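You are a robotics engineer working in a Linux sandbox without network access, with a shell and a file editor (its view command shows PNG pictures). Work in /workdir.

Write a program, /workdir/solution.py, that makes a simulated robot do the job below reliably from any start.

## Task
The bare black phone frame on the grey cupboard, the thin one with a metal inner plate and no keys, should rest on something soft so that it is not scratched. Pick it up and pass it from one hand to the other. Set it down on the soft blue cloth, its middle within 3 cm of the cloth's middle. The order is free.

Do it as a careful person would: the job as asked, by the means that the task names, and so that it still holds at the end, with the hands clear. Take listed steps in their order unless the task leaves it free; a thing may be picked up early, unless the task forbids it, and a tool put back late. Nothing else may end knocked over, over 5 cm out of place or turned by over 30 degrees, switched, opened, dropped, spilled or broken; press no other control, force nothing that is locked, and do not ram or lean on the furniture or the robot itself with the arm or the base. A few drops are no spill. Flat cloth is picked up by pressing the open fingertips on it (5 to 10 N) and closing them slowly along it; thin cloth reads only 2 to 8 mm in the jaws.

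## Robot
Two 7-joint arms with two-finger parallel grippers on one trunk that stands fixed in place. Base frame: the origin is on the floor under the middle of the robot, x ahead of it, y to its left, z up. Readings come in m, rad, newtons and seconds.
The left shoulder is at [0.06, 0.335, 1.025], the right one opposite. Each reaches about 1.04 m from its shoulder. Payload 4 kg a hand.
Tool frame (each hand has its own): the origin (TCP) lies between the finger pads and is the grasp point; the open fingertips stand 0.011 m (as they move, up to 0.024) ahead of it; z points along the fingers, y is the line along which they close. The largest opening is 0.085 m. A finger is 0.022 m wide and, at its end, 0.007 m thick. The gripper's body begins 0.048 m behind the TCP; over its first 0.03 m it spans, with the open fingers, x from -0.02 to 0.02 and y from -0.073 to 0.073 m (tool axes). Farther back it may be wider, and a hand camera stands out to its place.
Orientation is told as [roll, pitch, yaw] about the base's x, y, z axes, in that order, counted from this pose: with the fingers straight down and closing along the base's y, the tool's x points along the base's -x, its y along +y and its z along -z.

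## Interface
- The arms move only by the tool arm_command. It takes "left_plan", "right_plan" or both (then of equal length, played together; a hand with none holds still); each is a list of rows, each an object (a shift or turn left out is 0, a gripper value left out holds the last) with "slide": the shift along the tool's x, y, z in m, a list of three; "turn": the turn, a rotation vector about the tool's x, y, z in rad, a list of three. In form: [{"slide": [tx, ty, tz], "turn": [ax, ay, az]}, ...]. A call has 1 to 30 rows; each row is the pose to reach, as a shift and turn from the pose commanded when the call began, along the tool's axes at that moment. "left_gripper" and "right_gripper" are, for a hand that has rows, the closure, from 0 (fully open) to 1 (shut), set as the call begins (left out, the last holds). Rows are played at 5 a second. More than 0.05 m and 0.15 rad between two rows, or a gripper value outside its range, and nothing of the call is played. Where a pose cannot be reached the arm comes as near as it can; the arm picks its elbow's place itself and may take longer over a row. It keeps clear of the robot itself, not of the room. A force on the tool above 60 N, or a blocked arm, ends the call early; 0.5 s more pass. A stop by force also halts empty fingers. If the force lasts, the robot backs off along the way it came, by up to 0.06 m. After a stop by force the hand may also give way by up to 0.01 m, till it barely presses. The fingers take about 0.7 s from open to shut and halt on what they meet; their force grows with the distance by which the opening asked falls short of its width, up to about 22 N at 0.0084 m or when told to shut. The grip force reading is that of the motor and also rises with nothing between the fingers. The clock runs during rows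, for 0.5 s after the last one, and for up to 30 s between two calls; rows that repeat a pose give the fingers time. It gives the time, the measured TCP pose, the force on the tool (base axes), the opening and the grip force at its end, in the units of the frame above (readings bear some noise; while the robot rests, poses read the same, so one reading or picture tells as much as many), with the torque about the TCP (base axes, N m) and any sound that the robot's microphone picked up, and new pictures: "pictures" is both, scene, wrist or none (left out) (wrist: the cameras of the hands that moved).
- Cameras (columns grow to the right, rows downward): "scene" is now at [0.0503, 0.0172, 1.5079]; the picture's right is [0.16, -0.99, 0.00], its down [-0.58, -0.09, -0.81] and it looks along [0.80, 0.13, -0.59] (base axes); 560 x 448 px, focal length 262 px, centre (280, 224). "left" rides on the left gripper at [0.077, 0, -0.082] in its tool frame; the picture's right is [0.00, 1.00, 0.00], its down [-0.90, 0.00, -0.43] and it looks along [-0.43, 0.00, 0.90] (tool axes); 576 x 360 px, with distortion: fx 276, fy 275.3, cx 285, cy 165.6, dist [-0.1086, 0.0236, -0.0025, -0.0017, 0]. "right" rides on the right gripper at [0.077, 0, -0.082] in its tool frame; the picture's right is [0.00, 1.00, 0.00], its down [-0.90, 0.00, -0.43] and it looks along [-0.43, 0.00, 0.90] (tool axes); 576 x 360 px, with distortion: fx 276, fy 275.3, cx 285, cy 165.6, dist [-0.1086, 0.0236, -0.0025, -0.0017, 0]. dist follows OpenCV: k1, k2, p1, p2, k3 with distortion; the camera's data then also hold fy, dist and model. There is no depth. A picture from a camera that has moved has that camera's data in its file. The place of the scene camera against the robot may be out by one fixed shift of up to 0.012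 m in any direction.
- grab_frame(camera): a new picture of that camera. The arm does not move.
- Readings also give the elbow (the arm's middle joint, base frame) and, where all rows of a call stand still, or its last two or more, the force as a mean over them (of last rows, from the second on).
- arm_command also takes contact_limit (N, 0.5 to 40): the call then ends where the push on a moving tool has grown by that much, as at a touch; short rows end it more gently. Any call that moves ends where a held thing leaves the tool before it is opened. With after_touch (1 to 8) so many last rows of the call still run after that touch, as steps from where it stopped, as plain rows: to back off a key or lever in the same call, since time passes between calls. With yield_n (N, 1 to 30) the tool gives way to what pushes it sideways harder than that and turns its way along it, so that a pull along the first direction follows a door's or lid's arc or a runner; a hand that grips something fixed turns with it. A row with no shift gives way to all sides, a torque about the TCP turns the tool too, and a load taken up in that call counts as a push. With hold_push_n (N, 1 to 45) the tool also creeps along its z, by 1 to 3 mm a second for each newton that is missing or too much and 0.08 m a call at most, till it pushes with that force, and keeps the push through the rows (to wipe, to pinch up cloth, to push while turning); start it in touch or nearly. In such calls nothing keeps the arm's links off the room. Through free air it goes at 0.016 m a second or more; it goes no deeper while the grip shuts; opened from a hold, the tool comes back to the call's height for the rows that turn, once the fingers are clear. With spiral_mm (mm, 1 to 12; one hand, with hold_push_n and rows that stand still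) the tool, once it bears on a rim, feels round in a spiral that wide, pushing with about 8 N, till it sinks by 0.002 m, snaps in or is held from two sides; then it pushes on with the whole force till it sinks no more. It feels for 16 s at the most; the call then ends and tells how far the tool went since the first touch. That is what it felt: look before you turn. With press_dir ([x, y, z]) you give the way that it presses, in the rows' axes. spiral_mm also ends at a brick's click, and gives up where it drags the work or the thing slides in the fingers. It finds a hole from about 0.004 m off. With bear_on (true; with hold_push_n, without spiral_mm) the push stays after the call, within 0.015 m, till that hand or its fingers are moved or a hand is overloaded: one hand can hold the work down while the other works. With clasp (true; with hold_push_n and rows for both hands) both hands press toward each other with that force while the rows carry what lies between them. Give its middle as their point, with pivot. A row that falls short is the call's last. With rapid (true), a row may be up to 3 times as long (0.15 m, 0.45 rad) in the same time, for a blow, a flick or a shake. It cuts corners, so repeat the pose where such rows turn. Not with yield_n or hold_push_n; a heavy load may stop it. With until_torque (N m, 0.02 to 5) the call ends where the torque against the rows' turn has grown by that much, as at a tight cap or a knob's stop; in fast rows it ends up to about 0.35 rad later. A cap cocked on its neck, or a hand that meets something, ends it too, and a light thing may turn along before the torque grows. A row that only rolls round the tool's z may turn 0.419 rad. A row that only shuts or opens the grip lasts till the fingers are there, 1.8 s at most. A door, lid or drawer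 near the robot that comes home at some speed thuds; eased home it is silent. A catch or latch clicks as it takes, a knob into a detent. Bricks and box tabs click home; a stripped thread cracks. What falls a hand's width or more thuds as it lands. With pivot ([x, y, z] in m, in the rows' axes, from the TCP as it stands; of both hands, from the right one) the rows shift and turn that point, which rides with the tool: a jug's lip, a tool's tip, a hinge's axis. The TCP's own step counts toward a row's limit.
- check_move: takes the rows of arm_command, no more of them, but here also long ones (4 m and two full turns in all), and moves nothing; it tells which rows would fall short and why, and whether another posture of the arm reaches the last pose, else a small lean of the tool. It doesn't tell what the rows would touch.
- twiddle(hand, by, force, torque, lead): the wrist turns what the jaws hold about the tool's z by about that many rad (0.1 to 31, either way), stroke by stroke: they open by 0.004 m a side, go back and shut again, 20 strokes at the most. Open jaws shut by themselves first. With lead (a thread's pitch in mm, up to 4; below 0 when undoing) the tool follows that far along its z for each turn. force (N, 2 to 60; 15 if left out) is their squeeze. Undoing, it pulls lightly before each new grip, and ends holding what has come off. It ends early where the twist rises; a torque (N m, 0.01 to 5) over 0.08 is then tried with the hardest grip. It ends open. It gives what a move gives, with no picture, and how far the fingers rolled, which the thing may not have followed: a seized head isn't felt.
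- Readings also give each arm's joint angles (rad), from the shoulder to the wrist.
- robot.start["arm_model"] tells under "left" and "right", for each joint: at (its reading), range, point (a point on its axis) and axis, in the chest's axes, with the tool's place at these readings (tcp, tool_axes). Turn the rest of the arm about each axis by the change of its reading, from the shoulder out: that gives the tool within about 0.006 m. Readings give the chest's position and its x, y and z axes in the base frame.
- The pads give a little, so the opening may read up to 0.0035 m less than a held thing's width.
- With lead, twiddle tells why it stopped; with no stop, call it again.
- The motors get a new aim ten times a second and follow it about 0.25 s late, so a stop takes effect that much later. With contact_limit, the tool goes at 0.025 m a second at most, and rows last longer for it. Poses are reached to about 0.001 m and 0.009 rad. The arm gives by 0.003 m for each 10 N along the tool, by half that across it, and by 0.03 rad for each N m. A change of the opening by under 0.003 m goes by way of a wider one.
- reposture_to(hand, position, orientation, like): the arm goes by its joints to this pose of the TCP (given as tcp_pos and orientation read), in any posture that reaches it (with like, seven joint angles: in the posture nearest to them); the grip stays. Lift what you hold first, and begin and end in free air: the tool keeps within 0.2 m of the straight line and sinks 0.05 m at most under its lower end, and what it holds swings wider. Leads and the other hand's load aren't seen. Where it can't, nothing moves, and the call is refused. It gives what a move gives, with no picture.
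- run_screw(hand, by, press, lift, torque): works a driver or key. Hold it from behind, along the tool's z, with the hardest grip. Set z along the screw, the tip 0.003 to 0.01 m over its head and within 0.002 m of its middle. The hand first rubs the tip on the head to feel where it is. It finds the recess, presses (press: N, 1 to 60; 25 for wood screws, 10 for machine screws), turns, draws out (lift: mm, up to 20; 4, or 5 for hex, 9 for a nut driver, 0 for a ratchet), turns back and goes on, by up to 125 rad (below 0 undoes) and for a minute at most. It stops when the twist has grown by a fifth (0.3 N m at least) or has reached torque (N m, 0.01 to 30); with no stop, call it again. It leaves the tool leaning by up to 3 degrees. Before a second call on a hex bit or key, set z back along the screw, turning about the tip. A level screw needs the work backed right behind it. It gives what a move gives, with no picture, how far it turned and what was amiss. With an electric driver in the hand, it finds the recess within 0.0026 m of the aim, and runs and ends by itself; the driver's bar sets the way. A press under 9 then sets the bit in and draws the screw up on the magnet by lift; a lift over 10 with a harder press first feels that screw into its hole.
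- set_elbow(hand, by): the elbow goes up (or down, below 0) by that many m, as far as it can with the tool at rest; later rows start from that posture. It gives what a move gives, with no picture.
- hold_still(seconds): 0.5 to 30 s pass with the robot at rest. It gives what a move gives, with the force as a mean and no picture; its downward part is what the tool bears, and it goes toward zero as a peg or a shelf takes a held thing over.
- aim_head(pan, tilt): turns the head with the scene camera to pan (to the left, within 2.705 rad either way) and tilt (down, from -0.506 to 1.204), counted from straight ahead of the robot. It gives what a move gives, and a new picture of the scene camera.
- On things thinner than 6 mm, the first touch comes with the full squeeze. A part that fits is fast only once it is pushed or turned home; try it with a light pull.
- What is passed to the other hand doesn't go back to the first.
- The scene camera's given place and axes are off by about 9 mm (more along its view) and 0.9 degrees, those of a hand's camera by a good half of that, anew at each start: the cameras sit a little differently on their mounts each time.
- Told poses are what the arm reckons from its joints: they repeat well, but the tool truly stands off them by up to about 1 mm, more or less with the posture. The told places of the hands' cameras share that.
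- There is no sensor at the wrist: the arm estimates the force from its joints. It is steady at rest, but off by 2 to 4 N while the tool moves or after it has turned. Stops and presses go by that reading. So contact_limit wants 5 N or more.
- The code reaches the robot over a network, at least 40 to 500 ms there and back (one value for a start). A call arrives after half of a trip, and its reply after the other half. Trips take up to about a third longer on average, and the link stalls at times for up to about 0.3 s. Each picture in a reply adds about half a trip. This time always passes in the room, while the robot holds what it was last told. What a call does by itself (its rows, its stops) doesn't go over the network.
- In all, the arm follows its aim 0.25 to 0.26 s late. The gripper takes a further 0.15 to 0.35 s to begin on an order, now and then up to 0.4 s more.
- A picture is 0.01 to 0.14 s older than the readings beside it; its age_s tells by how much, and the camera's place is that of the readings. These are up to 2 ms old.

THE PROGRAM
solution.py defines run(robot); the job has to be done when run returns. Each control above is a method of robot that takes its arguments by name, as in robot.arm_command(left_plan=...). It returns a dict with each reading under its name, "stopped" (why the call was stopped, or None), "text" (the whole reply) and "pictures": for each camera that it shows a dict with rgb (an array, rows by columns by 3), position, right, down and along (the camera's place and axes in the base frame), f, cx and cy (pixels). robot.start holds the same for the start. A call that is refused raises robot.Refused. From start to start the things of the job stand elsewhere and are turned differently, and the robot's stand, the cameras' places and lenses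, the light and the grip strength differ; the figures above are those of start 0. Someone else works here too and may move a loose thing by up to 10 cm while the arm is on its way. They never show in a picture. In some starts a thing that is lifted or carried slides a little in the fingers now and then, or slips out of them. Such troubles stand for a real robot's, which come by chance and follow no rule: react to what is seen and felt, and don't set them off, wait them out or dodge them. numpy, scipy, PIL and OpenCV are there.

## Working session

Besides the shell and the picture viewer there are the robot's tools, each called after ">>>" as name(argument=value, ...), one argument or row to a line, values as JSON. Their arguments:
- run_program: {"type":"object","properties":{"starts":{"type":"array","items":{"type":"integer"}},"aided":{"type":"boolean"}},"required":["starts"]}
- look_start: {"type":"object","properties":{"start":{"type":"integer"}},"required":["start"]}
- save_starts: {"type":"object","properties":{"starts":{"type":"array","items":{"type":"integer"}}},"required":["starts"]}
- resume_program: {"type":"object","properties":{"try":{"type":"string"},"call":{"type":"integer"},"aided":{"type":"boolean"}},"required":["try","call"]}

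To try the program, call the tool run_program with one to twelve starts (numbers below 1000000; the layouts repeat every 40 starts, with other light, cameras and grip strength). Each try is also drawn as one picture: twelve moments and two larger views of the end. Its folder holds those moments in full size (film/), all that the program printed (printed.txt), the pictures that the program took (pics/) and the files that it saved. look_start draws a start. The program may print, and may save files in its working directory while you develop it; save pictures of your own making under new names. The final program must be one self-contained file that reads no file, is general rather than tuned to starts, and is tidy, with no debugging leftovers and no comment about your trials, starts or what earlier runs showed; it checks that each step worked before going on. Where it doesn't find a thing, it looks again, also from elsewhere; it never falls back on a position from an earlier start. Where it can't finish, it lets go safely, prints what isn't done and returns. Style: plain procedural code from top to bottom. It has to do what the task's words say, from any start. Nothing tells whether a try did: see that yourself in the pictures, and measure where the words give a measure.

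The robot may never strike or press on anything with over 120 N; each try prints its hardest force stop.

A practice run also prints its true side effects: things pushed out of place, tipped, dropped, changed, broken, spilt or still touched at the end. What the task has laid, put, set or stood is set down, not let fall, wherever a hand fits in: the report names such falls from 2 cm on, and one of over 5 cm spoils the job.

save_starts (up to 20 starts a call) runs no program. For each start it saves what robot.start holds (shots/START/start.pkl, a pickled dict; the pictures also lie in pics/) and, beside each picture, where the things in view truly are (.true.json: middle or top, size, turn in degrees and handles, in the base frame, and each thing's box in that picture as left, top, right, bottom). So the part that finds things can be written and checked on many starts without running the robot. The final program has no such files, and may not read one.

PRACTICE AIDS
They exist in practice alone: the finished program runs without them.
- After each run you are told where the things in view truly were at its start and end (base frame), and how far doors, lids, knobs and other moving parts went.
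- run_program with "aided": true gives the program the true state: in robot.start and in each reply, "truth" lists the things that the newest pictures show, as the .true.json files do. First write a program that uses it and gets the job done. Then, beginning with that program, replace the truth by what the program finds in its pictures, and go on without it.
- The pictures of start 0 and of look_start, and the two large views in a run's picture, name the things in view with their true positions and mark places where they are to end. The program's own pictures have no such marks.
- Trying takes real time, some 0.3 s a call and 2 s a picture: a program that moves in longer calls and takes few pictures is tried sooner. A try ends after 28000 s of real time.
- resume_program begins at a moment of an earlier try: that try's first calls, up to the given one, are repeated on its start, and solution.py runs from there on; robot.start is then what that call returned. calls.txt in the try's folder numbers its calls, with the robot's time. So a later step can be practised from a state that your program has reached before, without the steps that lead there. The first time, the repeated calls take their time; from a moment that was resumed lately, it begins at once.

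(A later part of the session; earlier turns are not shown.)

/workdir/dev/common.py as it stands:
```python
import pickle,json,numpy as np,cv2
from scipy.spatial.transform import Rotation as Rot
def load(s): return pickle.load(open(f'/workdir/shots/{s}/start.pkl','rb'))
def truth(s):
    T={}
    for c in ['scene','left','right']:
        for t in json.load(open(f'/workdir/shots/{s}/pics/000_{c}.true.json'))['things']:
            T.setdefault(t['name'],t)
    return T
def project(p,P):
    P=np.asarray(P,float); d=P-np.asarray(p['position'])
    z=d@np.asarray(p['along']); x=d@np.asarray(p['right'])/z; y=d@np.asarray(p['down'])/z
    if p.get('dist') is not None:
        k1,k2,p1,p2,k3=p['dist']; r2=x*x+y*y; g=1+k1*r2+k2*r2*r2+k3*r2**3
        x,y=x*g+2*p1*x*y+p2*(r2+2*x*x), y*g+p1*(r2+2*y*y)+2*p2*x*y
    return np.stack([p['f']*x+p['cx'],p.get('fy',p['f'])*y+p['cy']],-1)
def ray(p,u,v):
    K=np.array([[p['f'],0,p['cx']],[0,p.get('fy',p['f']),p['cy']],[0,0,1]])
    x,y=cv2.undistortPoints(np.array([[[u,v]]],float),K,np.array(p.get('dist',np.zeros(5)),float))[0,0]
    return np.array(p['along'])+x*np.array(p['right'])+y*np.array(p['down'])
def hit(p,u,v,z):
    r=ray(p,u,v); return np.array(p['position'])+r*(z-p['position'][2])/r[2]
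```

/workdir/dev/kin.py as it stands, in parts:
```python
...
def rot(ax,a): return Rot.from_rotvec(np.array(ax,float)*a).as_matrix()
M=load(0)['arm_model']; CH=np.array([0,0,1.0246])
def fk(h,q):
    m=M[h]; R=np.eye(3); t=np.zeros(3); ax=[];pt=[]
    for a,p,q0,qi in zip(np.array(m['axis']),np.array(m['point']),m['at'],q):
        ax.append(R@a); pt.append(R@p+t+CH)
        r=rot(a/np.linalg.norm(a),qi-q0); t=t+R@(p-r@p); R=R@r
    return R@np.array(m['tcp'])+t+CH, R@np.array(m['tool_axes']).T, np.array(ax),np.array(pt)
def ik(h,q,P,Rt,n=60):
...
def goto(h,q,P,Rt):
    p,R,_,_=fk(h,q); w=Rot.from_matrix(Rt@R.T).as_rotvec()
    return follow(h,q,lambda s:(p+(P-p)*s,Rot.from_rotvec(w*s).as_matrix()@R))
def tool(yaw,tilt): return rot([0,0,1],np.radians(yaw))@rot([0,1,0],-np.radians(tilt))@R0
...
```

```bash
cd /workdir/dev && cat > k2.py <<'E'
from kin import *
np.set_printoptions(precision=2,suppress=True,linewidth=170)
for C in [(.674,-.073),(.674,-.173),(.774,-.073),(.774,-.173)]:
  q0,e=goto('left',M['left']['at'],np.array([C[0],C[1]+.25,.87]),tool(0,28))
  for phi,beta in [(-50,20),(-70,20),(-90,15),(-90,25),(-90,35)]:
    F=rot([0,1,0],-np.radians(beta))@rot([0,0,1],np.radians(phi)); c=np.array([*C,.87])
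    PL=c+F@[-.045,0,.015]; RL=F@tool(0,28)
    PR=c+F@[.045,0,.015]; RR=F@tool(180,18)
    ql,e=goto('left',q0,PL,RL)
    qr=np.array(M['right']['at']); qr[6]-=np.pi*1.2
    qr,e2=goto('right',qr,PR,RR)
    print(C,phi,beta,'L',ql,round(e,3),fk('left',ql)[3][3],'R',qr,round(e2,3),fk('right',qr)[3][3])
E
python3 k2.py
```

```text
(0.674, -0.073) -50 20 L [ 0.75  0.73  0.28  1.74  1.09 -0.16  2.33] 0.0 [0.27 0.14 1.34] R [-0.1   1.01 -0.87  1.05  0.61  1.11 -1.44] 0.0 [ 0.41 -0.37  1.25]
(0.674, -0.073) -70 20 L [ 0.06  0.85 -0.68  1.59  1.09  0.28  3.09] 0.0 [0.37 0.32 1.3 ] R [-0.17  0.91 -0.81  1.29  0.54  0.84 -1.77] 0.0 [ 0.38 -0.39  1.29]
(0.674, -0.073) -90 15 L [-0.09  1.1  -1.1   1.26  0.85  0.78  3.86] 0.0 [0.43 0.37 1.22] R [-0.16  0.86 -0.72  1.39  0.44  0.73 -2.08] 0.0 [ 0.37 -0.39  1.3 ]
(0.674, -0.073) -90 25 L [-0.08  1.   -0.97  1.46  1.03  0.51  3.67] 0.0 [0.41 0.37 1.26] R [-0.14  0.76 -0.62  1.6   0.53  0.41 -2.17] 0.0 [ 0.34 -0.38  1.33]
(0.674, -0.073) -90 35 L [ 0.49  0.74  0.07  1.66  1.59 -0.25  2.73] 0.0 [0.31 0.2  1.34] R [ 0.03  0.67 -0.34  1.8   0.59  0.05 -2.28] 0.0 [ 0.32 -0.33  1.36]
(0.674, -0.173) -50 20 L [ 0.66  0.82 -0.11  1.5   1.23  0.2   2.22] 0.0 [0.31 0.14 1.31] R [-0.3   0.99 -0.9   1.14  0.59  1.1  -1.3 ] 0.0 [ 0.39 -0.44  1.26]
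(0.674, -0.173) -70 20 L [ 0.28  0.93 -0.65  1.38  1.06  0.4   3.03] 0.0 [0.38 0.24 1.28] R [-0.38  0.9  -0.85  1.34  0.51  0.85 -1.6 ] 0.0 [ 0.36 -0.46  1.29]
(0.674, -0.173) -90 15 L [ 0.15  1.14 -1.03  1.04  0.84  0.83  3.81] 0.0 [0.44 0.28 1.2 ] R [-0.38  0.85 -0.77  1.44  0.4   0.75 -1.89] 0.0 [ 0.35 -0.45  1.31]
(0.674, -0.173) -90 25 L [ 0.16  1.04 -0.9   1.26  1.01  0.58  3.61] 0.0 [0.42 0.28 1.24] R [-0.41  0.77 -0.73  1.65  0.46  0.43 -1.93] 0.0 [ 0.32 -0.45  1.33]
(0.674, -0.173) -90 35 L [ 0.3   0.91 -0.57  1.44  1.28  0.27  3.22] 0.0 [0.38 0.24 1.29] R [-0.34  0.7  -0.57  1.84  0.51  0.08 -1.97] 0.0 [ 0.31 -0.43  1.35]
(0.774, -0.073) -50 20 L [ 0.28  0.9  -0.36  1.38  0.98  0.21  2.79] 0.0 [0.38 0.24 1.29] R [ 0.13  1.28 -0.85  0.25  0.63  1.48 -1.16] 0.0 [ 0.46 -0.28  1.15]
(0.774, -0.073) -70 20 L [ 0.02  1.06 -0.83  1.2   0.88  0.5   3.52] 0.0 [0.43 0.33 1.23] R [-0.04  1.13 -0.81  0.75  0.55  1.12 -1.6 ] 0.0 [ 0.44 -0.35  1.21]
(0.774, -0.073) -90 15 L [ 0.06  1.24 -1.06  0.73  0.71  1.01  4.19] 0.0 [0.46 0.32 1.16] R [-0.07  1.07 -0.74  0.9   0.46  0.99 -1.95] 0.0 [ 0.43 -0.36  1.23]
(0.774, -0.073) -90 25 L [-0.02  1.17 -1.02  1.03  0.86  0.71  4.04] 0.0 [0.45 0.35 1.19] R [-0.12  0.97 -0.68  1.19  0.53  0.65 -2.03] 0.0 [ 0.4  -0.38  1.27]
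(0.774, -0.073) -90 35 L [-0.02  1.08 -0.87  1.25  1.07  0.42  3.8 ] 0.0 [0.43 0.35 1.23] R [-0.08  0.88 -0.53  1.42  0.61  0.3  -2.15] 0.0 [ 0.38 -0.36  1.3 ]
(0.774, -0.173) -50 20 L [ 0.44  1.01 -0.4   1.14  0.97  0.39  2.76] 0.0 [0.38 0.18 1.25] R [-0.08  1.22 -0.87  0.46  0.61  1.41 -1.09] 0.0 [ 0.45 -0.37  1.17]
(0.774, -0.173) -70 20 L [ 0.25  1.13 -0.77  0.97  0.86  0.6   3.47] 0.0 [0.43 0.24 1.21] R [-0.22  1.11 -0.84  0.83  0.52  1.12 -1.47] 0.0 [ 0.42 -0.42  1.22]
(0.774, -0.173) -90 15 L [ 0.33  1.33 -0.99  0.35  0.68  1.13  4.21] 0.0 [0.45 0.2  1.13] R [-0.26  1.05 -0.77  0.96  0.43  1.   -1.8 ] 0.0 [ 0.41 -0.43  1.24]
(0.774, -0.173) -90 25 L [ 0.22  1.23 -0.95  0.78  0.83  0.79  4.01] 0.0 [0.45 0.25 1.17] R [-0.32  0.96 -0.75  1.24  0.48  0.66 -1.85] 0.0 [ 0.38 -0.45  1.27]
(0.774, -0.173) -90 35 L [ 0.21  1.14 -0.81  1.04  1.03  0.5   3.76] 0.0 [0.43 0.26 1.2 ] R [-0.33  0.89 -0.66  1.47  0.55  0.32 -1.91] 0.0 [ 0.36 -0.44  1.29]
```

```bash
cd /workdir/dev && cat > base.py <<'E'
import numpy as np, cv2, pickle
from scipy.spatial.transform import Rotation
def rot(axis, a): return Rotation.from_rotvec(np.array(axis, float) * a).as_matrix()
X, Y, Z = np.eye(3)
def pose(now, hand):
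    return np.array(now[hand + "_tcp_pos"], float), Rotation.from_euler("xyz", now[hand + "_orientation"]).as_matrix() @ np.diag([-1., 1, -1])
def leaning(heading, lean):
    return rot(Z, heading) @ rot(Y, -lean) @ np.diag([1., -1, -1])
def rows_for(now, goals, step=0.04, turn=0.13, n=None):
    parts = {}
    for h, (p, R) in goals.items():
        p0, R0 = pose(now, h)
        parts[h] = (R0.T @ (p - p0), Rotation.from_matrix(R0.T @ R).as_rotvec())
    n = n or max(1, int(np.ceil(max(max(np.linalg.norm(s) / step, np.linalg.norm(w) / turn) for s, w in parts.values()))))
    return {h + "_plan": [{"slide": (s * k / n).tolist(), "turn": (w * k / n).tolist()} for k in range(1, n + 1)] for h, (s, w) in parts.items()}
def brief(tag, r):
    print(tag, "| t", r["clock"], "stop", r["stopped"])
    for h in ("left", "right"):
        print("   ", h[0], r[h + "_tcp_pos"], r[h + "_orientation"], "F", r[h + "_force"], "w", r[h + "_gripper_width"], r[h + "_gripper_force"], "q", r[h + "_joint angles"], "el", r[h+"_elbow"])
    extra = [l for l in r["text"].split("\n") if not l.startswith(("left_", "right_", "clock", "chest", "head"))]
    if extra: print("    extra:", extra)
def tip(w): return 0.011 + np.sqrt(0.057**2 - (w / 2 - 0.005)**2) - 0.0429
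E
cat base.py > ../solution.py; cat >> ../solution.py <<'E'
def run(robot):
    now = robot.start
    log = []
    def go(tag, goals, step=0.04, turn=0.13, n=None, **kw):
        nonlocal now
        now = robot.arm_command(**rows_for(now, goals, step, turn, n), **kw)
        brief(tag, now); log.append((tag, now)); pickle.dump(log, open("log.pkl", "wb"))
    T = {t["name"]: t for t in now["truth"]} if isinstance(now["truth"], list) else now["truth"]
    print(T.keys())
    f = np.array(T["phone frame"]["centre"]); c = np.array(T["wiping cloth"]["centre"])
    L = np.radians(45)
    go("spin1", {"left": (np.array([.45, .22, 1.05]), leaning(np.radians(-90), 0)), "right": (np.array([.45, -.25, 1.05]), leaning(np.radians(90), 0))})
    go("spin2", {"left": (np.array([.58, .15, 1.03]), leaning(0, L)), "right": (np.array([.58, -.2, 1.03]), leaning(0, L))}, pictures="both")
    R = leaning(0, L)
    low = lambda w: R @ np.array([-.011, 0, tip(w)])
    g = f + [-.05, 0, -.003]
    go("hover", {"left": (g - low(.068) + [0, 0, .10], R)}, pictures="wrist")
    go("near", {"left": (g - low(.068) + [0, 0, .02], R)}, left_gripper=1 - .075 / .085, pictures="wrist")
    go("near2", {"left": (g - low(.068) + [0, 0, .01], R)})
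    go("touch", {"left": (g - low(.068) + [0, 0, -.01], R)}, step=.001, contact_limit=5, pictures="wrist")
    p, _ = pose(now, "left")
    print("low corner", p + low(now["left_gripper_width"]))
    go("raise", {"left": (p + [0, 0, .0015], R)})
    go("close", {"left": pose(now, "left")}, n=4, left_gripper=1, pictures="wrist")
    p, _ = pose(now, "left")
    go("lift", {"left": (p + [0, 0, .05], R)}, step=.01, pictures="both")
    print(now["truth"][0])
    F = rot(Y, -np.radians(15)) @ rot(Z, -np.pi / 2); C = c + [0, 0, .06]
    RL = F @ leaning(0, L); RR = F @ leaning(np.pi, L)
    lowt = np.array([-.011, 0, tip(.068)])
    PL = C + F @ [-.05, 0, -.003] - RL @ lowt
    PR = C + F @ [.05, 0, -.006] - RR @ lowt
    go("rpre", {"right": (PR + F @ [.04, 0, .06], RR)})
    go("carry", {"left": (PL, RL)}, step=.025, turn=.1, pictures="both")
    print(now["truth"][0])
    for d in (.05, .04, .03, .02):
        P2 = PR + F @ [d - .05, 0, 0]
        print(d, robot.check_move(**rows_for(now, {"right": (P2, RR)}, .01))["text"][:600])
    go("rnear", {"right": (PR + F @ [.0, 0, .025], RR)}, step=.02, pictures="both")
    go("rin", {"right": (PR, RR)}, step=.005, contact_limit=6, pictures="both")
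    go("rclose", {"right": pose(now, "right")}, n=4, right_gripper=1, pictures="wrist")
    go("lopen", {"left": pose(now, "left")}, n=3, left_gripper=0, pictures="both")
    print(now["truth"][0])
    go("laway", {"left": (PL + F @ [-.05, 0, .06], RL)}, step=.02)
    go("laway2", {"left": (np.array([.58, .2, 1.03]), leaning(0, L))})
    P = c + [-.05, 0, .0] - R @ lowt
    go("over", {"right": (P + [0, 0, .04], R)}, step=.025, turn=.1, pictures="both")
    go("over2", {"right": (P + [0, 0, .012], R)}, step=.01)
    go("down", {"right": (P + [0, 0, -.012], R)}, step=.001, contact_limit=5, pictures="both")
    p, _ = pose(now, "right")
    print("low corner", p + R @ lowt)
    print(now["truth"][0])
    go("up1", {"right": (p + [0, 0, .001], R)})
    go("ropen", {"right": pose(now, "right")}, n=3, right_gripper=.08, pictures="wrist")
    go("up", {"right": (p + [-.02, 0, .1], R)}, step=.02, pictures="both")
E
```

```text
(no output)
```

>>> run_program(
  starts=[0],
  aided=true,
)

```text
start 0: the program ran to its end; ended at 63 s after 27 calls; force stops 0; side effects: none; picture: runs/004_start0/film.png
truly, at the start (base frame, m): phone frame middle [0.772, 0.123, 0.803], turned -90.0 degrees; wiping cloth middle [0.724, -0.123, 0.803], its own corners [[0.65, -0.054, 0.805], [0.656, -0.191, 0.803], [0.793, -0.19, 0.803], [0.787, -0.052, 0.803]], 100% lying open; steel dish middle [0.73, -0.29, 0.818], turned -90.0 degrees; flat battery middle [0.75, 0.21, 0.802], turned -94.0 degrees; new battery middle [0.75, 0.3, 0.802], turned -84.0 degrees
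truly, at the end (base frame, m): phone frame middle [0.774, 0.092, 0.803], turned -91.0 degrees; wiping cloth middle [0.723, -0.122, 0.803], its own corners [[0.65, -0.053, 0.805], [0.656, -0.191, 0.803], [0.793, -0.19, 0.803], [0.787, -0.052, 0.803]], 100% lying open; steel dish middle [0.73, -0.29, 0.818], turned -90.0 degrees; battery charger middle [0.89, -0.06, 0.813], turned -90.0 degrees; flat battery middle [0.75, 0.21, 0.802], turned -94.0 degrees; new battery middle [0.75, 0.3, 0.802], turned -84.0 degrees; blue keypad phone middle [0.95, -0.22, 0.806], turned -90.0 degrees; battery charger cord middle [1.011, -0.104, 0.83]; sockets drawer middle [0.969, 0.076, 0.922], slid to -0.0 (shut 0.0, open 0.113); shields drawer middle [0.969, 0.076, 0.974], slid to -0.0 (shut 0.0, open 0.113); picks drawer middle [0.969, 0.076, 0.87], slid to 0.0 (shut 0.0, open 0.113); battery charger plug middle [1.043, -0.12, 0.93], turned -90.0 degrees; buzzers drawer middle [0.969, 0.076, 1.026], slid to 0.0 (shut 0.0, open 0.113); speakers drawer middle [0.969, 0.165, 1.026], slid to -0.0 (shut 0.0, open 0.113); odds drawer middle [0.969, 0.076, 0.818], slid to -0.0 (shut 0.0, open 0.113); sim trays drawer middle [0.969, 0.254, 1.026], slid to 0.0 (shut 0.0, open 0.113)
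truly, parts that move: speakers drawer slides from 0 (shut) to 113 (open) mm: -0 at the start, -0 to -0 on the way, -0 at the end; flex strips drawer slides from 0 (shut) to 113 (open) mm: 0 at the start, 0 to 0 on the way, 0 at the end; buzzers drawer slides from 0 (shut) to 113 (open) mm: 0 at the start, 0 to 0 on the way, 0 at the end; shields drawer slides from 0 (shut) to 113 (open) mm: -0 at the start, -0 to -0 on the way, -0 at the end; sim trays drawer slides from 0 (shut) to 113 (open) mm: 0 at the start, 0 to 0 on the way, 0 at the end; antennas drawer slides from 0 (shut) to 113 (open) mm: -0 at the start, -0 to -0 on the way, -0 at the end; ports drawer slides from 0 (shut) to 113 (open) mm: 0 at the start, 0 to 0 on the way, 0 at the end; sockets drawer slides from 0 (shut) to 113 (open) mm: -0 at the start, -0 to -0 on the way, -0 at the end
 hand): the force on the tool changed by as much as was asked; the commanded pose now lies on the row's line, as far along as the tool got
    l [0.5797, 0.1995, 1.0306] [-0.002, 0.785, 3.14] F [-0.4, 1.4, -0.8] w 0.0851 0.1 q [1.442, 0.407, 1.377, 2.061, 2.265, -0.291, -2.628] el [0.0928, 0.1599, 1.409]
    r [0.6702, -0.1227, 0.8276] [0.003, 0.785, -3.14] F [-0.1, -1.7, 3.0] w 0.0 17.7 q [0.791, 0.817, 0.457, 1.888, -0.375, -0.208, -0.188] el [0.281, -0.115, 1.3109]
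    extra: ["right joints allow a turn about the tool's z of: [5.236, -6.109]", 'hardest press of base, trunk or arm so far: 66 N', 'stops so far: 3', "stopped in row 12 (right hand): the force on the tool changed by as much as was asked; the commanded pose now lies on the row's line, as far along as the tool got"]
low corner [ 0.67456382 -0.1227      0.80767983]
{'name': 'phone frame', 'centre': [0.774, 0.092, 0.803], 'size': [0.068, 0.14, 0.006], 'yaw': -91.0, 'tilt': 0, 'foot_top_z': [0.8, 0.806]}
up1 | t 57.9 stop None
    l [0.5797, 0.1995, 1.0306] [-0.002, 0.785, 3.14] F [-1.0, 1.3, -1.1] w 0.0851 0.0 q [1.442, 0.407, 1.377, 2.061, 2.265, -0.291, -2.628] el [0.0928, 0.1599, 1.409]
    r [0.6697, -0.1238, 0.8279] [-0.009, 0.786, 3.135] F [0.4, -0.9, 0.2] w 0.0 18.1 q [0.777, 0.81, 0.442, 1.892, -0.368, -0.215, -0.192] el [0.2828, -0.119, 1.313]
    extra: ["right joints allow a turn about the tool's z of: [5.236, -6.109]", 'hardest press of base, trunk or arm so far: 66 N', 'stops so far: 3']
ropen | t 60.2 stop None
    l [0.5797, 0.1995, 1.0306] [-0.002, 0.785, 3.14] F [-1.4, 0.9, -1.6] w 0.0851 0.1 q [1.442, 0.407, 1.377, 2.061, 2.265, -0.291, -2.628] el [0.0928, 0.1599, 1.409]
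    r [0.6693, -0.1237, 0.8282] [-0.009, 0.786, 3.137] F [0.5, 0.4, -1.2] w 0.078 0.1 q [0.777, 0.81, 0.442, 1.894, -0.368, -0.215, -0.19] el [0.2828, -0.119, 1.313]
    extra: ["right joints allow a turn about the tool's z of: [5.236, -6.109]", 'hardest press of base, trunk or arm so far: 66 N', 'stops so far: 3']
up | t 62.5 stop None
    l [0.5797, 0.1995, 1.0305] [-0.002, 0.785, 3.14] F [-1.3, 1.2, -0.4] w 0.0851 0.1 q [1.442, 0.407, 1.379, 2.061, 2.265, -0.291, -2.628] el [0.0928, 0.1599, 1.409]
    r [0.651, -0.122, 0.9275] [0.002, 0.787, -3.138] F [0.3, 0.5, -1.6] w 0.078 0.1 q [0.97, 0.621, 0.681, 1.895, -0.384, 0.026, -0.147] el [0.2059, -0.1291, 1.3651]
    extra: ["right joints allow a turn about the tool's z of: [3.84, -4.887]", 'hardest press of base, trunk or arm so far: 66 N', 'stops so far: 3']
```

```bash
cd /workdir/runs/004_start0 && ls . pics && cut -c1-260 printed.txt | grep -v "joints allow" | head -90; cat calls.txt | cut -c1-200
```

```text
.:
calls.txt
film
film.png
log.pkl
pics
printed.txt
solution.py

pics:
000_left.json
000_left.png
000_right.json
000_right.png
000_scene.json
000_scene.png
002_left.json
002_left.png
002_right.json
002_right.png
002_scene.json
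002_scene.png
003_left.json
003_left.png
004_left.json
004_left.png
007_left.json
007_left.png
010_left.json
010_left.png
012_left.json
012_left.png
012_scene.json
012_scene.png
014_left.json
014_left.png
014_scene.json
014_scene.png
019_right.json
019_right.png
019_scene.json
019_scene.png
020_right.json
020_right.png
020_scene.json
020_scene.png
021_right.json
021_right.png
022_left.json
022_left.png
022_scene.json
022_scene.png
026_right.json
026_right.png
026_scene.json
026_scene.png
028_right.json
028_right.png
028_scene.json
028_scene.png
030_right.json
030_right.png
031_right.json
031_right.png
031_scene.json
031_scene.png
dict_keys(['phone frame', 'wiping cloth', 'steel dish', 'flat battery', 'new battery'])
spin1 | t 3.3 stop None
    l [0.4502, 0.2205, 1.0492] [0.005, -0.002, 1.572] F [0.7, -0.7, 2.5] w 0.0851 0.1 q [0.058, 0.258, -0.279, 1.56, 0.072, 1.339, 1.225] el [0.166, 0.3299, 1.4321]
    r [0.45, -0.25, 1.0499] [0.0, 0.002, -1.574] F [-5.4, -1.6, -3.4] w 0.0851 0.2 q [-0.323, 0.293, -0.695, 1.573, 0.188, 1.344, 1.175] el [0.1689, -0.374, 1.4289]
spin2 | t 7.4 stop None
    l [0.5796, 0.1497, 1.031] [0.005, 0.787, -3.138] F [1.1, 1.4, 4.4] w 0.0851 0.0 q [1.124, 0.264, 0.73, 1.988, 0.585, 0.283, -0.988] el [0.1159, 0.2301, 1.43]
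    r [0.5804, -0.1992, 1.03] [0.007, 0.786, -3.13] F [-8.2, -3.4, -2.6] w 0.0851 0.0 q [0.686, 0.185, 0.328, 2.04, 0.859, 0.278, -1.134] el [0.1249, -0.2839, 1.438]
hover | t 10.3 stop None
    l [0.7176, 0.1228, 0.9221] [0.003, 0.787, -3.142] F [0.2, 1.3, 4.6] w 0.0851 0.1 q [0.728, 0.686, 0.456, 1.686, 0.431, 0.106, -0.885] el [0.2649, 0.156, 1.349]
    r [0.5802, -0.1995, 1.0295] [0.01, 0.785, -3.129] F [-8.0, -1.7, -0.8] w 0.0851 0.1 q [0.691, 0.185, 0.333, 2.042, 0.869, 0.276, -1.145] el [0.1249, -0.2839, 1.438]
near | t 12.5 stop None
    l [0.7185, 0.124, 0.8386] [-0.009, 0.783, 3.134] F [1.8, 1.5, 4.0] w 0.0752 0.1 q [0.787, 0.869, 0.559, 1.731, 0.365, -0.087, -0.929] el [0.2928, 0.105, 1.294]
    r [0.5802, -0.1995, 1.0296] [0.008, 0.785, -3.129] F [-6.9, -1.2, -2.5] w 0.0851 0.0 q [0.691, 0.185, 0.333, 2.042, 0.869, 0.276, -1.145] el [0.1249, -0.2839, 1.438]
near2 | t 13.6 stop None
    l [0.7172, 0.1229, 0.8295] [0.004, 0.786, -3.14] F [1.8, 0.9, 4.0] w 0.0752 0.1 q [0.791, 0.888, 0.565, 1.74, 0.351, -0.115, -0.934] el [0.2949, 0.101, 1.2879]
    r [0.5802, -0.1995, 1.0295] [0.01, 0.785, -3.129] F [-6.7, -1.1, -3.5] w 0.0851 0.1 q [0.691, 0.185, 0.333, 2.042, 0.869, 0.276, -1.145] el [0.1249, -0.2839, 1.438]
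touch | t 16.9 stop stopped in row 13 (left hand): the force on the tool changed by as much as was asked; the commanded pose now lies on the row's line, as far along as the tool got
    l [0.718, 0.1227, 0.8228] [0.007, 0.787, -3.138] F [-1.7, 0.8, -0.1] w 0.0757 0.0 q [0.794, 0.906, 0.572, 1.74, 0.34, -0.134, -0.934] el [0.298, 0.097, 1.2822]
    r [0.5802, -0.1996, 1.0295] [0.01, 0.785, -3.129] F [-6.9, -0.7, -2.6] w 0.0851 0.0 q [0.691, 0.185, 0.333, 2.042, 0.869, 0.276, -1.145] el [0.1249, -0.2839, 1.438]
low corner [0.72060353 0.1227     0.80464012]
raise | t 18.0 stop None
    l [0.7176, 0.1229, 0.8236] [-0.005, 0.785, -3.136] F [-1.3, 0.1, -0.8] w 0.0752 0.1 q [0.805, 0.908, 0.581, 1.733, 0.333, -0.113, -0.937] el [0.296, 0.094, 1.2809]
    r [0.5802, -0.1995, 1.0296] [0.008, 0.785, -3.129] F [-7.0, -0.5, -2.1] w 0.0851 0.1 q [0.691, 0.185, 0.333, 2.042, 0.869, 0.276, -1.145] el [0.1249, -0.2839, 1.438]
close | t 23.1 stop None
    l [0.7192, 0.1218, 0.8298] [-0.002, 0.794, -3.138] F [-1.5, 1.7, 4.7] w 0.0 12.4 q [0.808, 0.899, 0.585, 1.735, 0.333, -0.119, -0.935] el [0.294, 0.0952, 1.284]
    r [0.5801, -0.1995, 1.0297] [0.008, 0.785, -3.129] F [-8.4, -3.6, -2.5] w 0.0851 0.1 q [0.691, 0.185, 0.333, 2.042, 0.869, 0.276, -1.145] el [0.1249, -0.2839, 1.438]
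lift | t 24.6 stop stopped in row 3 (left hand): the held thing left the tool; the commanded pose is now the measured one
    l [0.7179, 0.1222, 0.8368] [-0.005, 0.787, -3.14] F [0.4, 0.7, 0.7] w 0.0 17.7 q [0.801, 0.878, 0.572, 1.731, 0.339, -0.093, -0.923] el [0.2911, 0.1, 1.2911]
    r [0.5802, -0.1994, 1.0296] [0.008, 0.785, -3.129] F [-8.4, -2.1, -2.7] w 0.0851 0.0 q [0.691, 0.185, 0.333, 2.042, 0.869, 0.276, -1.145] el [0.1249, -0.2839, 1.438]
{'name': 'phone frame', 'centre': [0.774, 0.092, 0.803], 'size': [0.068, 0.14, 0.006], 'yaw': -91.0, 'tilt': 0, 'foot_top_z': [0.8, 0.806]}
rpre | t 28.5 stop stopped in row 9 (right hand): the arm was blocked (upper arm on something outside); the commanded pose is now the measured one
    l [0.7172, 0.1213, 0.8361] [-0.007, 0.786, -3.14] F [-0.6, 0.9, 0.0] w 0.0 17.8 q [0.803, 0.88, 0.572, 1.731, 0.337, -0.087, -0.923] el [0.2911, 0.1, 1.2911]
    r [0.6518, -0.211, 0.9743] [0.258, 0.806, -2.039] F [-7.2, -0.7, -1.6] w 0.0851 0.0 q [-0.824, 0.908, -1.295, 1.813, 0.993, 0.37, 0.182] el [0.275, -0.5771, 1.2889]
carry | t 32.6 stop None
    l [0.7197, -0.0687, 0.8791] [-0.36, 0.756, 1.314] F [-0.2, 2.3, -1.7] w 0.0 17.6 q [0.36, 1.016, 0.164, 1.079, 1.998, -0.922, -1.079] el [0.3971, 0.2091, 1.2449]
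    r [0.6518, -0.211, 0.9743] [0.258, 0.805, -2.038] F [-6.7, -0.5, -2.4] w 0.0851 0.0 q [-0.824, 0.908, -1.295, 1.812, 0.993, 0.37, 0.182] el [0.275, -0.5771, 1.2889]
{'name': 'phone frame', 'centre': [0.774, 0.092, 0.803], 'size': [0.068, 0.14, 0.006], 'yaw': -91.0, 'tilt': 0, 'foot_top_z': [0.8, 0.806]}
0.05 every row is in reach
0.04 every row is in reach
0.03 every row is in reach
0.02 every row is in reach
rnear | t 35.0 stop stopped in row 2 (right hand): the arm was blocked; the commanded pose is now the measured one
    l [0.7196, -0.0686, 0.8793] [-0.361, 0.756, 1.316] F [-0.2, 0.7, -2.5] w 0.0 18.0 q [0.358, 1.016, 0.164, 1.082, 1.995, -0.92, -1.077] el [0.397, 0.21, 1.2461]
    r [0.6581, -0.2091, 0.968] [0.286, 0.792, -1.965] F [-7.7, -0.5, -2.2] w 0.0851 0.0 q [-0.817, 0.963, -1.323, 1.777, 0.998, 0.419, 0.265] el [0.287, -0.586, 1.27]
rin | t 37.5 stop stopped in row 4 (right hand): the arm was blocked (upper arm on something outside); the commanded pose is now the measured one
    l [0.7194, -0.0685, 0.8792] [-0.36, 0.756, 1.316] F [-1.0, 2.2, -1.5] w 0.0 17.8 q [0.358, 1.016, 0.164, 1.082, 1.995, -0.92, -1.075] el [0.397, 0.21, 1.2461]
    r [0.6609, -0.2033, 0.9685] [0.321, 0.78, -1.894] F [-1.0, -1.3, -2.2] w 0.0851 0.1 q [-0.794, 0.951, -1.293, 1.754, 0.902, 0.412, 0.4] el [0.2899, -0.5792, 1.274]
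rclose | t 40.1 stop None
    l [0.7195, -0.0687, 0.8793] [-0.361, 0.756, 1.316] F [-0.5, 2.6, -1.6] w 0.0 17.2 q [0.358, 1.016, 0.164, 1.082, 1.995, -0.92, -1.077] el [0.397, 0.21, 1.2461]
    r [0.6609, -0.2033, 0.9684] [0.319, 0.78, -1.894] F [-0.4, -1.6, -0.9] w 0.0 17.6 q [-0.794, 0.951, -1.295, 1.754, 0.904, 0.412, 0.4] el [0.2899, -0.5792, 1.274]
lopen | t 42.6 stop None
    l [0.7195, -0.0687, 0.8793] [-0.361, 0.756, 1.316] F [-0.3, 2.2, -1.8] w 0.0851 0.0 q [0.358, 1.016, 0.164, 1.082, 1.995, -0.92, -1.077] el [0.397, 0.21, 1.2461]
    r [0.6609, -0.2033, 0.9684] [0.319, 0.78, -1.894] F [0.7, -2.1, -0.3] w 0.0 18.0 q [-0.794, 0.951, -1.295, 1.754, 0.904, 0.412, 0.4] el [0.2899, -0.5792, 1.274]
{'name': 'phone frame', 'centre': [0.774, 0.092, 0.803], 'size': [0.068, 0.14, 0.006], 'yaw': -91.0, 'tilt': 0, 'foot_top_z': [0.8, 0.806]}
laway | t 44.4 stop None
    l [0.7038, -0.0183, 0.9372] [-0.36, 0.756, 1.318] F [-1.6, 1.8, -2.5] w 0.0851 0.1 q [0.304, 0.88, 0.188, 1.18, 2.028, -1.002, -1.068] el [0.3709, 0.238, 1.2919]
    r [0.6609, -0.2032, 0.9683] [0.319, 0.78, -1.894] F [0.5, -2.1, -0.6] w 0.0 18.0 q [-0.794, 0.951, -1.295, 1.754, 0.904, 0.412, 0.4] el [0.2899, -0.5792, 1.274]
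laway2 | t 48.6 stop None
    l [0.5798, 0.1993, 1.0314] [0.002, 0.787, -3.142] F [-1.3, -0.9, -0.8] w 0.0851 0.0 q [1.443, 0.405, 1.377, 2.059, 2.267, -0.291, -2.63] el [0.092, 0.1611, 1.4092]
    r [0.6609, -0.2033, 0.9684] [0.319, 0.782, -1.896] F [1.5, 0.2, 1.4] w 0.0 17.7 q [-0.794, 0.953, -1.295, 1.752, 0.902, 0.412, 0.401] el [0.2899, -0.5792, 1.274]
over | t 51.8 stop None
    l [0.5796, 0.1997, 1.0305] [-0.002, 0.785, 3.14] F [-1.3, 1.4, -1.2] w 0.0851 0.1 q [1.442, 0.408, 1.379, 2.059, 2.265, -0.293, -2.628] el [0.0928, 0.1599, 1.409]
    r [0.6691, -0.123, 0.8634] [0.002, 0.789, -3.14] F [-0.3, -1.6, 0.1] w 0.0 18.2 q [0.843, 0.75, 0.538, 1.885, -0.258, -0.124, -0.295] el [0.2569, -0.118, 1.33]
over2 | t 53.4 stop None
    l [0.5797, 0.1995, 1.0306] [-0.002, 0.785, 3.14] F [-1.1, 1.0, -0.4] w 0.0851 0.0 q [1.442, 0.407, 1.377, 2.061, 2.265, -0.291, -2.628] el [0.0928, 0.1599, 1.409]
    r [0.6705, -0.1234, 0.8346] [0.007, 0.782, -3.136] F [1.1, -0.6, 0.6] w 0.0 17.5 q [0.798, 0.801, 0.469, 1.881, -0.375, -0.182, -0.182] el [0.2771, -0.116, 1.3149]
down | t 56.5 stop stopped in row 12 (right hand): the force on the tool changed by as much as was asked; the commanded pose now lies on the row's line, as far along as the tool got
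    l [0.5797, 0.1995, 1.0306] [-0.002, 0.785, 3.14] F [-0.4, 1.4, -0.8] w 0.0851 0.1 q [1.442, 0.407, 1.377, 2.061, 2.265, -0.291, -2.628] el [0.0928, 0.1599, 1.409]
    r [0.6702, -0.1227, 0.8276] [0.003, 0.785, -3.14] F [-0.1, -1.7, 3.0] w 0.0 17.7 q [0.791, 0.817, 0.457, 1.888, -0.375, -0.208, -0.188] el [0.281, -0.115, 1.3109]
low corner [ 0.67456382 -0.1227      0.80767983]
{'name': 'phone frame', 'centre': [0.774, 0.092, 0.803], 'size': [0.068, 0.14, 0.006], 'yaw': -91.0, 'tilt': 0, 'foot_top_z': [0.8, 0.806]}
up1 | t 57.9 stop None
    l [0.5797, 0.1995, 1.0306] [-0.002, 0.785, 3.14] F [-1.0, 1.3, -1.1] w 0.0851 0.0 q [1.442, 0.407, 1.377, 2.061, 2.265, -0.291, -2.628] el [0.0928, 0.1599, 1.409]
    r [0.6697, -0.1238, 0.8279] [-0.009, 0.786, 3.135] F [0.4, -0.9, 0.2] w 0.0 18.1 q [0.777, 0.81, 0.442, 1.892, -0.368, -0.215, -0.192] el [0.2828, -0.119, 1.313]
ropen | t 60.2 stop None
    l [0.5797, 0.1995, 1.0306] [-0.002, 0.785, 3.14] F [-1.4, 0.9, -1.6] w 0.0851 0.1 q [1.442, 0.407, 1.377, 2.061, 2.265, -0.291, -2.628] el [0.0928, 0.1599, 1.409]
    r [0.6693, -0.1237, 0.8282] [-0.009, 0.786, 3.137] F [0.5, 0.4, -1.2] w 0.078 0.1 q [0.777, 0.81, 0.442, 1.894, -0.368, -0.215, -0.19] el [0.2828, -0.119, 1.313]
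up | t 62.5 stop None
    l [0.5797, 0.1995, 1.0305] [-0.002, 0.785, 3.14] F [-1.3, 1.2, -0.4] w 0.0851 0.1 q [1.442, 0.407, 1.379, 2.061, 2.265, -0.291, -2.628] el [0.0928, 0.1599, 1.409]
    r [0.651, -0.122, 0.9275] [0.002, 0.787, -3.138] F [0.3, 0.5, -1.6] w 0.078 0.1 q [0.97, 0.621, 0.681, 1.895, -0.384, 0.026, -0.147] el [0.2059, -0.1291, 1.3651]
1 3.3 s arm_command
2 7.4 s arm_command
3 10.3 s arm_command
4 12.5 s arm_command
5 13.6 s arm_command
6 16.9 s arm_command
7 18.0 s arm_command
8 23.1 s arm_command
9 24.6 s arm_command
10 28.5 s arm_command
11 32.6 s arm_command
12 33.1 s check_move
13 33.4 s check_move
14 33.6 s check_move
15 33.9 s check_move
16 35.0 s arm_command
17 37.5 s arm_command
18 40.1 s arm_command
19 42.6 s arm_command
20 44.4 s arm_command
21 48.6 s arm_command
22 51.8 s arm_command
23 53.4 s arm_command
24 56.5 s arm_command
25 57.9 s arm_command
26 60.2 s arm_command
27 62.5 s arm_command
```

View /workdir/runs/004_start0/film.png

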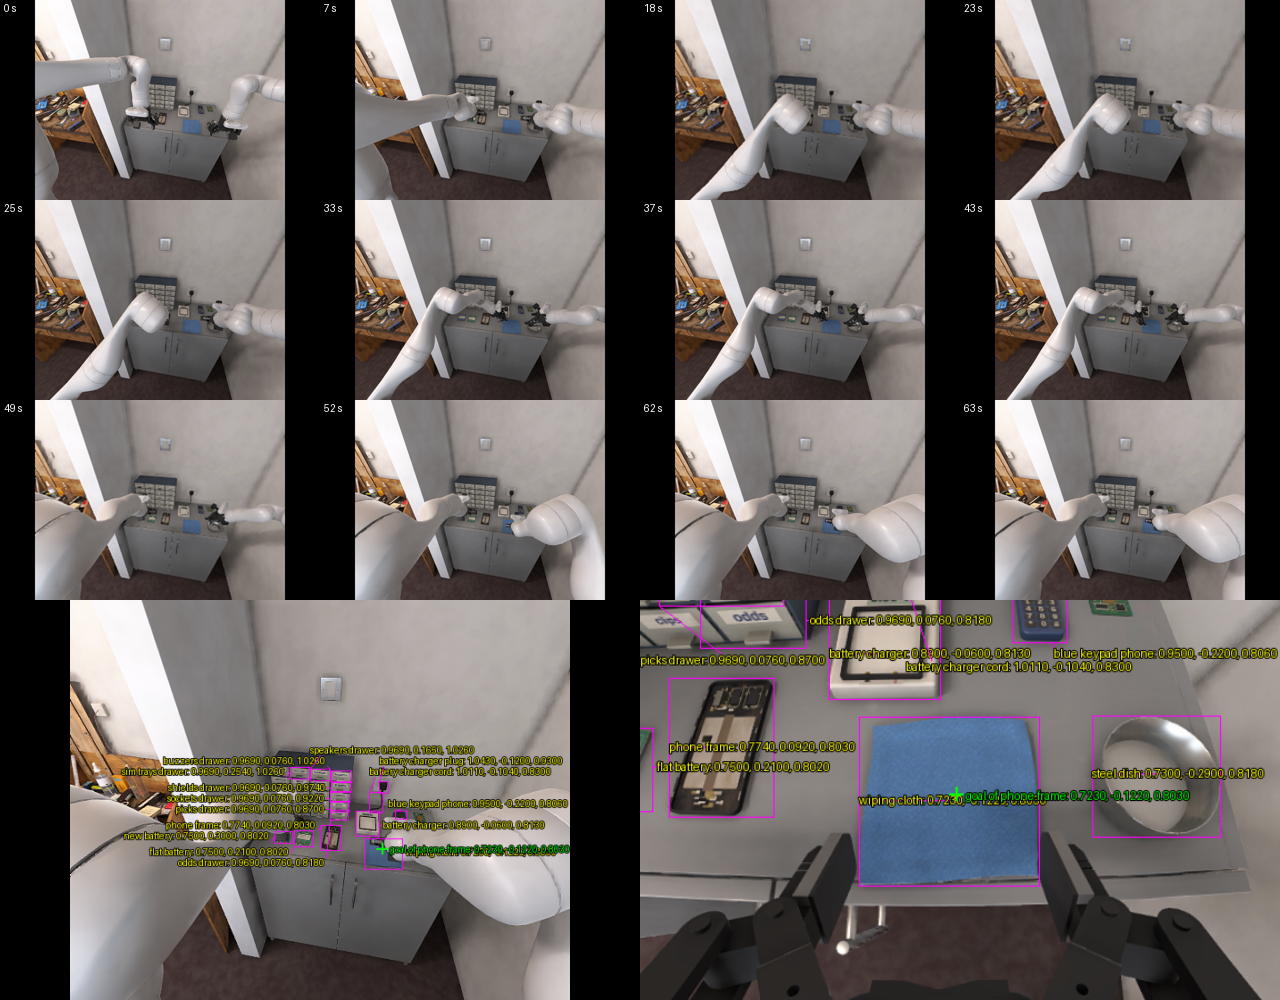

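```bash
cd /workdir/dev && cat > sheet.py <<'E'
import sys,glob
from PIL import Image,ImageDraw
def sheet(files,out,cols=3):
    ims=[Image.open(f).convert('RGB') for f in files]
    w=max(i.width for i in ims);h=max(i.height for i in ims)
    W=Image.new('RGB',(w*cols,h*((len(ims)+cols-1)//cols)))
    for k,(i,f) in enumerate(zip(ims,files)):
        ImageDraw.Draw(i).text((3,3),'/'.join(f.split('/')[-3::2]),fill=(255,255,0)); W.paste(i,((k%cols)*w,(k//cols)*h))
    W.save(out)
if __name__=='__main__':
    d=sys.argv[1]; sheet([f'{d}/pics/{n}.png' for n in sys.argv[2:]],'/workdir/pics/s.png')
E
python3 sheet.py ../runs/004_start0 002_left 002_right 003_left 004_left 007_left 010_left
```

```text
(no output)
```

View /workdir/pics/s.png

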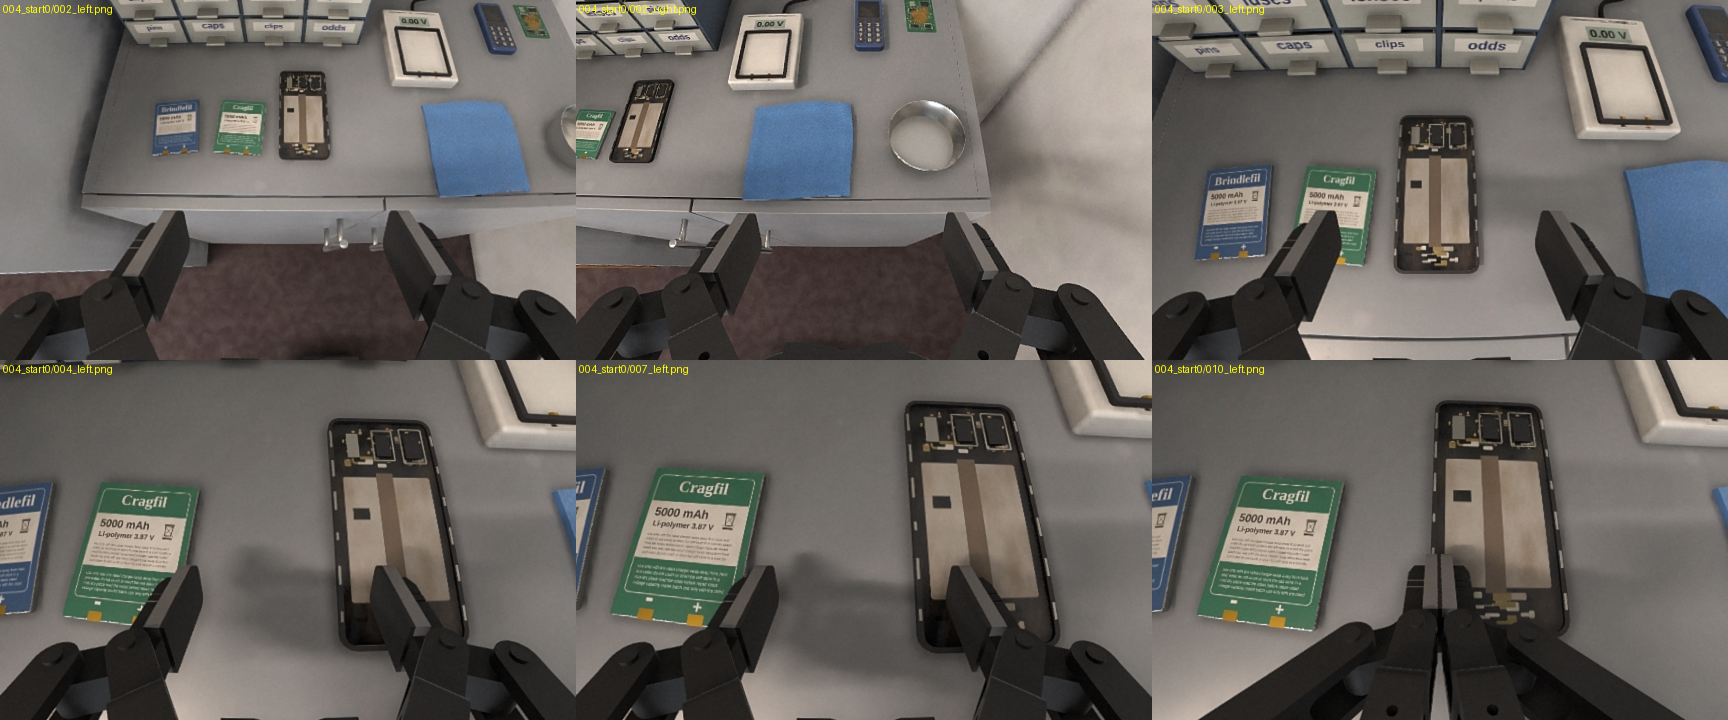

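```bash
cd /workdir/dev && cat > k3.py <<'E'
from kin import *
from base import pose,leaning
np.set_printoptions(precision=2,suppress=True,linewidth=170)
log=pickle.load(open('../runs/004_start0/log.pkl','rb'))
prev=load(0)
for tag,r in log:
    for h in ('left','right'):
        q0=np.array(prev[h+'_joint angles']); q1=np.array(r[h+'_joint angles'])
        if np.abs(q1-q0).max()>.15:
            q,e=goto(h,q0,*pose(r,h)); print(tag,h,'real',q1,'minnorm',q,'fk err',(fk(h,q1)[0]-pose(r,h)[0])*1000)
    prev=r
E=np.array([[*load(s)['left_elbow'],*load(s)['right_elbow']] for s in range(40)]); print(E.min(0),E.max(0))
for s in (4,7,39,16): print(s,load(s)['left_joint angles'],load(s)['left_elbow'],load(s)['right_joint angles'],load(s)['right_elbow'])
# elbow-up solutions for the handover
def up(h,q,P,R):
    for i in range(200):
        q,e=ik(h,q,P,R,10); p,_,ax,pt=fk(h,q)
        J=np.r_[np.cross(ax,p-pt).T,ax.T]; n=np.linalg.svd(J)[2][-1]
        g=np.r_[np.cross(ax[:3],pt[3]-pt[:3])[:,2],0,0,0,0]
        q=q+n*(n@g)*2
    return ik(h,q,P,R)
for C in [(.674,-.073),(.674,-.173),(.774,-.073),(.774,-.173)]:
  for beta in (15,25):
    for h,s in (('left',1),('right',-1)):
        R=rot([0,1,0],-np.radians(beta))@leaning(-s*np.pi/2,np.pi/4); P=np.array([C[0],C[1]+s*.05,.87])
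        q,e=up(h,np.array([.2,1,0,1.1,-1.2,.9,2.]),P,R); print(C,beta,h,q,round(e,3),fk(h,q)[3][3],fk(h,q)[3][5])
E
python3 k3.py
```

```text
spin1 left real [ 0.06  0.26 -0.28  1.56  0.07  1.34  1.23] minnorm [ 0.06  0.26 -0.27  1.56  0.07  1.34  1.23] fk err [-0.58 -0.22 -0.25]
spin1 right real [-0.32  0.29 -0.69  1.57  0.19  1.34  1.18] minnorm [-0.33  0.3  -0.71  1.57  0.19  1.34  1.17] fk err [-0.11  0.92 -0.06]
spin2 left real [ 1.12  0.26  0.73  1.99  0.58  0.28 -0.99] minnorm [ 0.8   0.23  0.32  1.98  0.89  0.36 -1.27] fk err [-0.02  0.63 -0.2 ]
spin2 right real [ 0.69  0.18  0.33  2.04  0.86  0.28 -1.13] minnorm [ 0.4   0.19 -0.01  2.03  1.02  0.33 -1.28] fk err [-0.15  0.35 -0.39]
hover left real [ 0.73  0.69  0.46  1.69  0.43  0.11 -0.89] minnorm [ 0.72  0.69  0.45  1.69  0.45  0.11 -0.9 ] fk err [ 0.27 -0.06  0.4 ]
near left real [ 0.79  0.87  0.56  1.73  0.36 -0.09 -0.93] minnorm [ 0.79  0.87  0.56  1.73  0.38 -0.09 -0.94] fk err [-0.32 -0.01 -0.31]
rpre right real [-0.82  0.91 -1.29  1.81  0.99  0.37  0.18] minnorm [-0.83  0.92 -1.32  1.81  1.03  0.39  0.15] fk err [-0.31  0.49 -0.31]
carry left real [ 0.36  1.02  0.16  1.08  2.   -0.92 -1.08] minnorm [ 0.36  1.02  0.17  1.08  2.   -0.92 -1.08] fk err [-0.9  -0.98  0.26]
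laway2 left real [ 1.44  0.41  1.38  2.06  2.27 -0.29 -2.63] minnorm [ 1.44  0.4   1.38  2.06  2.27 -0.29 -2.63] fk err [ 0.43 -0.49  0.17]
over right real [ 0.84  0.75  0.54  1.89 -0.26 -0.12 -0.29] minnorm [ 0.84  0.75  0.53  1.88 -0.29 -0.12 -0.26] fk err [ 0.43 -0.29  0.34]
up right real [ 0.97  0.62  0.68  1.9  -0.38  0.03 -0.15] minnorm [ 0.97  0.62  0.68  1.9  -0.38  0.03 -0.15] fk err [ 0.01 -0.06 -0.22]
[ 0.08  0.28  1.31  0.16 -0.51  1.35] [ 0.3   0.54  1.44  0.29 -0.22  1.43]
4 [0.323, 0.398, -0.379, 1.279, 0.147, 1.489, 2.454] [0.2151, 0.2839, 1.4129] [0.517, 0.466, 0.904, 1.531, -0.374, 1.325, -2.716] [0.2319, -0.241, 1.398]
7 [-0.763, 0.084, 0.136, 1.634, -0.01, 1.429, -2.241] [0.082, 0.3589, 1.444] [0.192, 0.365, -0.485, 1.365, 0.169, 1.452, 2.473] [0.206, -0.308, 1.4191]
39 [-0.077, 0.492, -0.623, 1.403, 0.288, 1.337, 2.587] [0.2541, 0.352, 1.3969] [0.646, 0.482, 1.136, 1.461, -0.438, 1.473, -2.653] [0.225, -0.217, 1.395]
16 [-0.058, 0.574, -0.724, 1.361, 0.377, 1.347, 2.471] [0.284, 0.3499, 1.38] [-0.892, 0.572, -1.548, 1.531, 0.572, 1.592, 2.503] [0.1909, -0.511, 1.3819]
(0.674, -0.073) 15 left [ 0.25  0.91  0.03  1.36 -1.16  0.81  2.26] 0.0 [0.38 0.25 1.28] [0.62 0.2  1.08]
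(0.674, -0.073) 15 right [-0.    0.88  0.03  1.43 -1.09  0.97  2.42] 0.0 [ 0.38 -0.34  1.29] [ 0.62 -0.34  1.08]
(0.674, -0.073) 25 left [ 0.27  0.87  0.03  1.51 -1.42  0.69  2.64] 0.0 [0.37 0.25 1.3 ] [0.58 0.2  1.07]
(0.674, -0.073) 25 right [-0.01  0.84  0.03  1.58 -1.3   0.86  2.76] 0.0 [ 0.37 -0.34  1.3 ] [ 0.58 -0.34  1.07]
(0.674, -0.173) 15 left [ 0.41  0.97  0.04  1.21 -1.12  0.73  2.07] 0.0 [0.38 0.2  1.26] [0.62 0.1  1.08]
(0.674, -0.173) 15 right [-0.18  0.9   0.03  1.38 -1.    1.09  2.48] 0.0 [ 0.38 -0.39  1.29] [ 0.62 -0.44  1.08]
(0.674, -0.173) 25 left [ 0.44  0.93  0.03  1.37 -1.4   0.58  2.47] 0.0 [0.37 0.19 1.28] [0.58 0.1  1.07]
(0.674, -0.173) 25 right [-0.19  0.86  0.03  1.53 -1.18  0.99  2.79] 0.0 [ 0.37 -0.4   1.3 ] [ 0.58 -0.44  1.07]
(0.774, -0.073) 15 left [ 0.22  1.13  0.05  0.84 -0.96  0.99  1.96] 0.0 [0.43 0.25 1.2 ] [0.72 0.2  1.08]
(0.774, -0.073) 15 right [-0.    1.09  0.04  0.93 -0.96  1.12  2.14] 0.0 [ 0.43 -0.34  1.22] [ 0.72 -0.34  1.08]
(0.774, -0.073) 25 left [ 0.23  1.06  0.04  1.06 -1.14  0.8   2.28] 0.0 [0.42 0.25 1.23] [0.68 0.2  1.07]
(0.774, -0.073) 25 right [-0.    1.03  0.04  1.13 -1.12  0.95  2.45] 0.0 [ 0.42 -0.34  1.24] [ 0.68 -0.34  1.07]
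(0.774, -0.173) 15 left [ 0.36  1.22  0.06  0.63 -0.9   0.97  1.74] 0.0 [0.43 0.2  1.17] [0.72 0.1  1.08]
(0.774, -0.173) 15 right [-0.15  1.12  0.05  0.87 -0.92  1.25  2.21] 0.0 [ 0.43 -0.39  1.21] [ 0.72 -0.44  1.08]
(0.774, -0.173) 25 left [ 0.37  1.13  0.04  0.89 -1.06  0.73  2.07] 0.0 [0.42 0.2  1.2 ] [0.68 0.1  1.07]
(0.774, -0.173) 25 right [-0.16  1.05  0.04  1.08 -1.06  1.09  2.5 ] 0.0 [ 0.42 -0.39  1.23] [ 0.68 -0.44  1.07]
```

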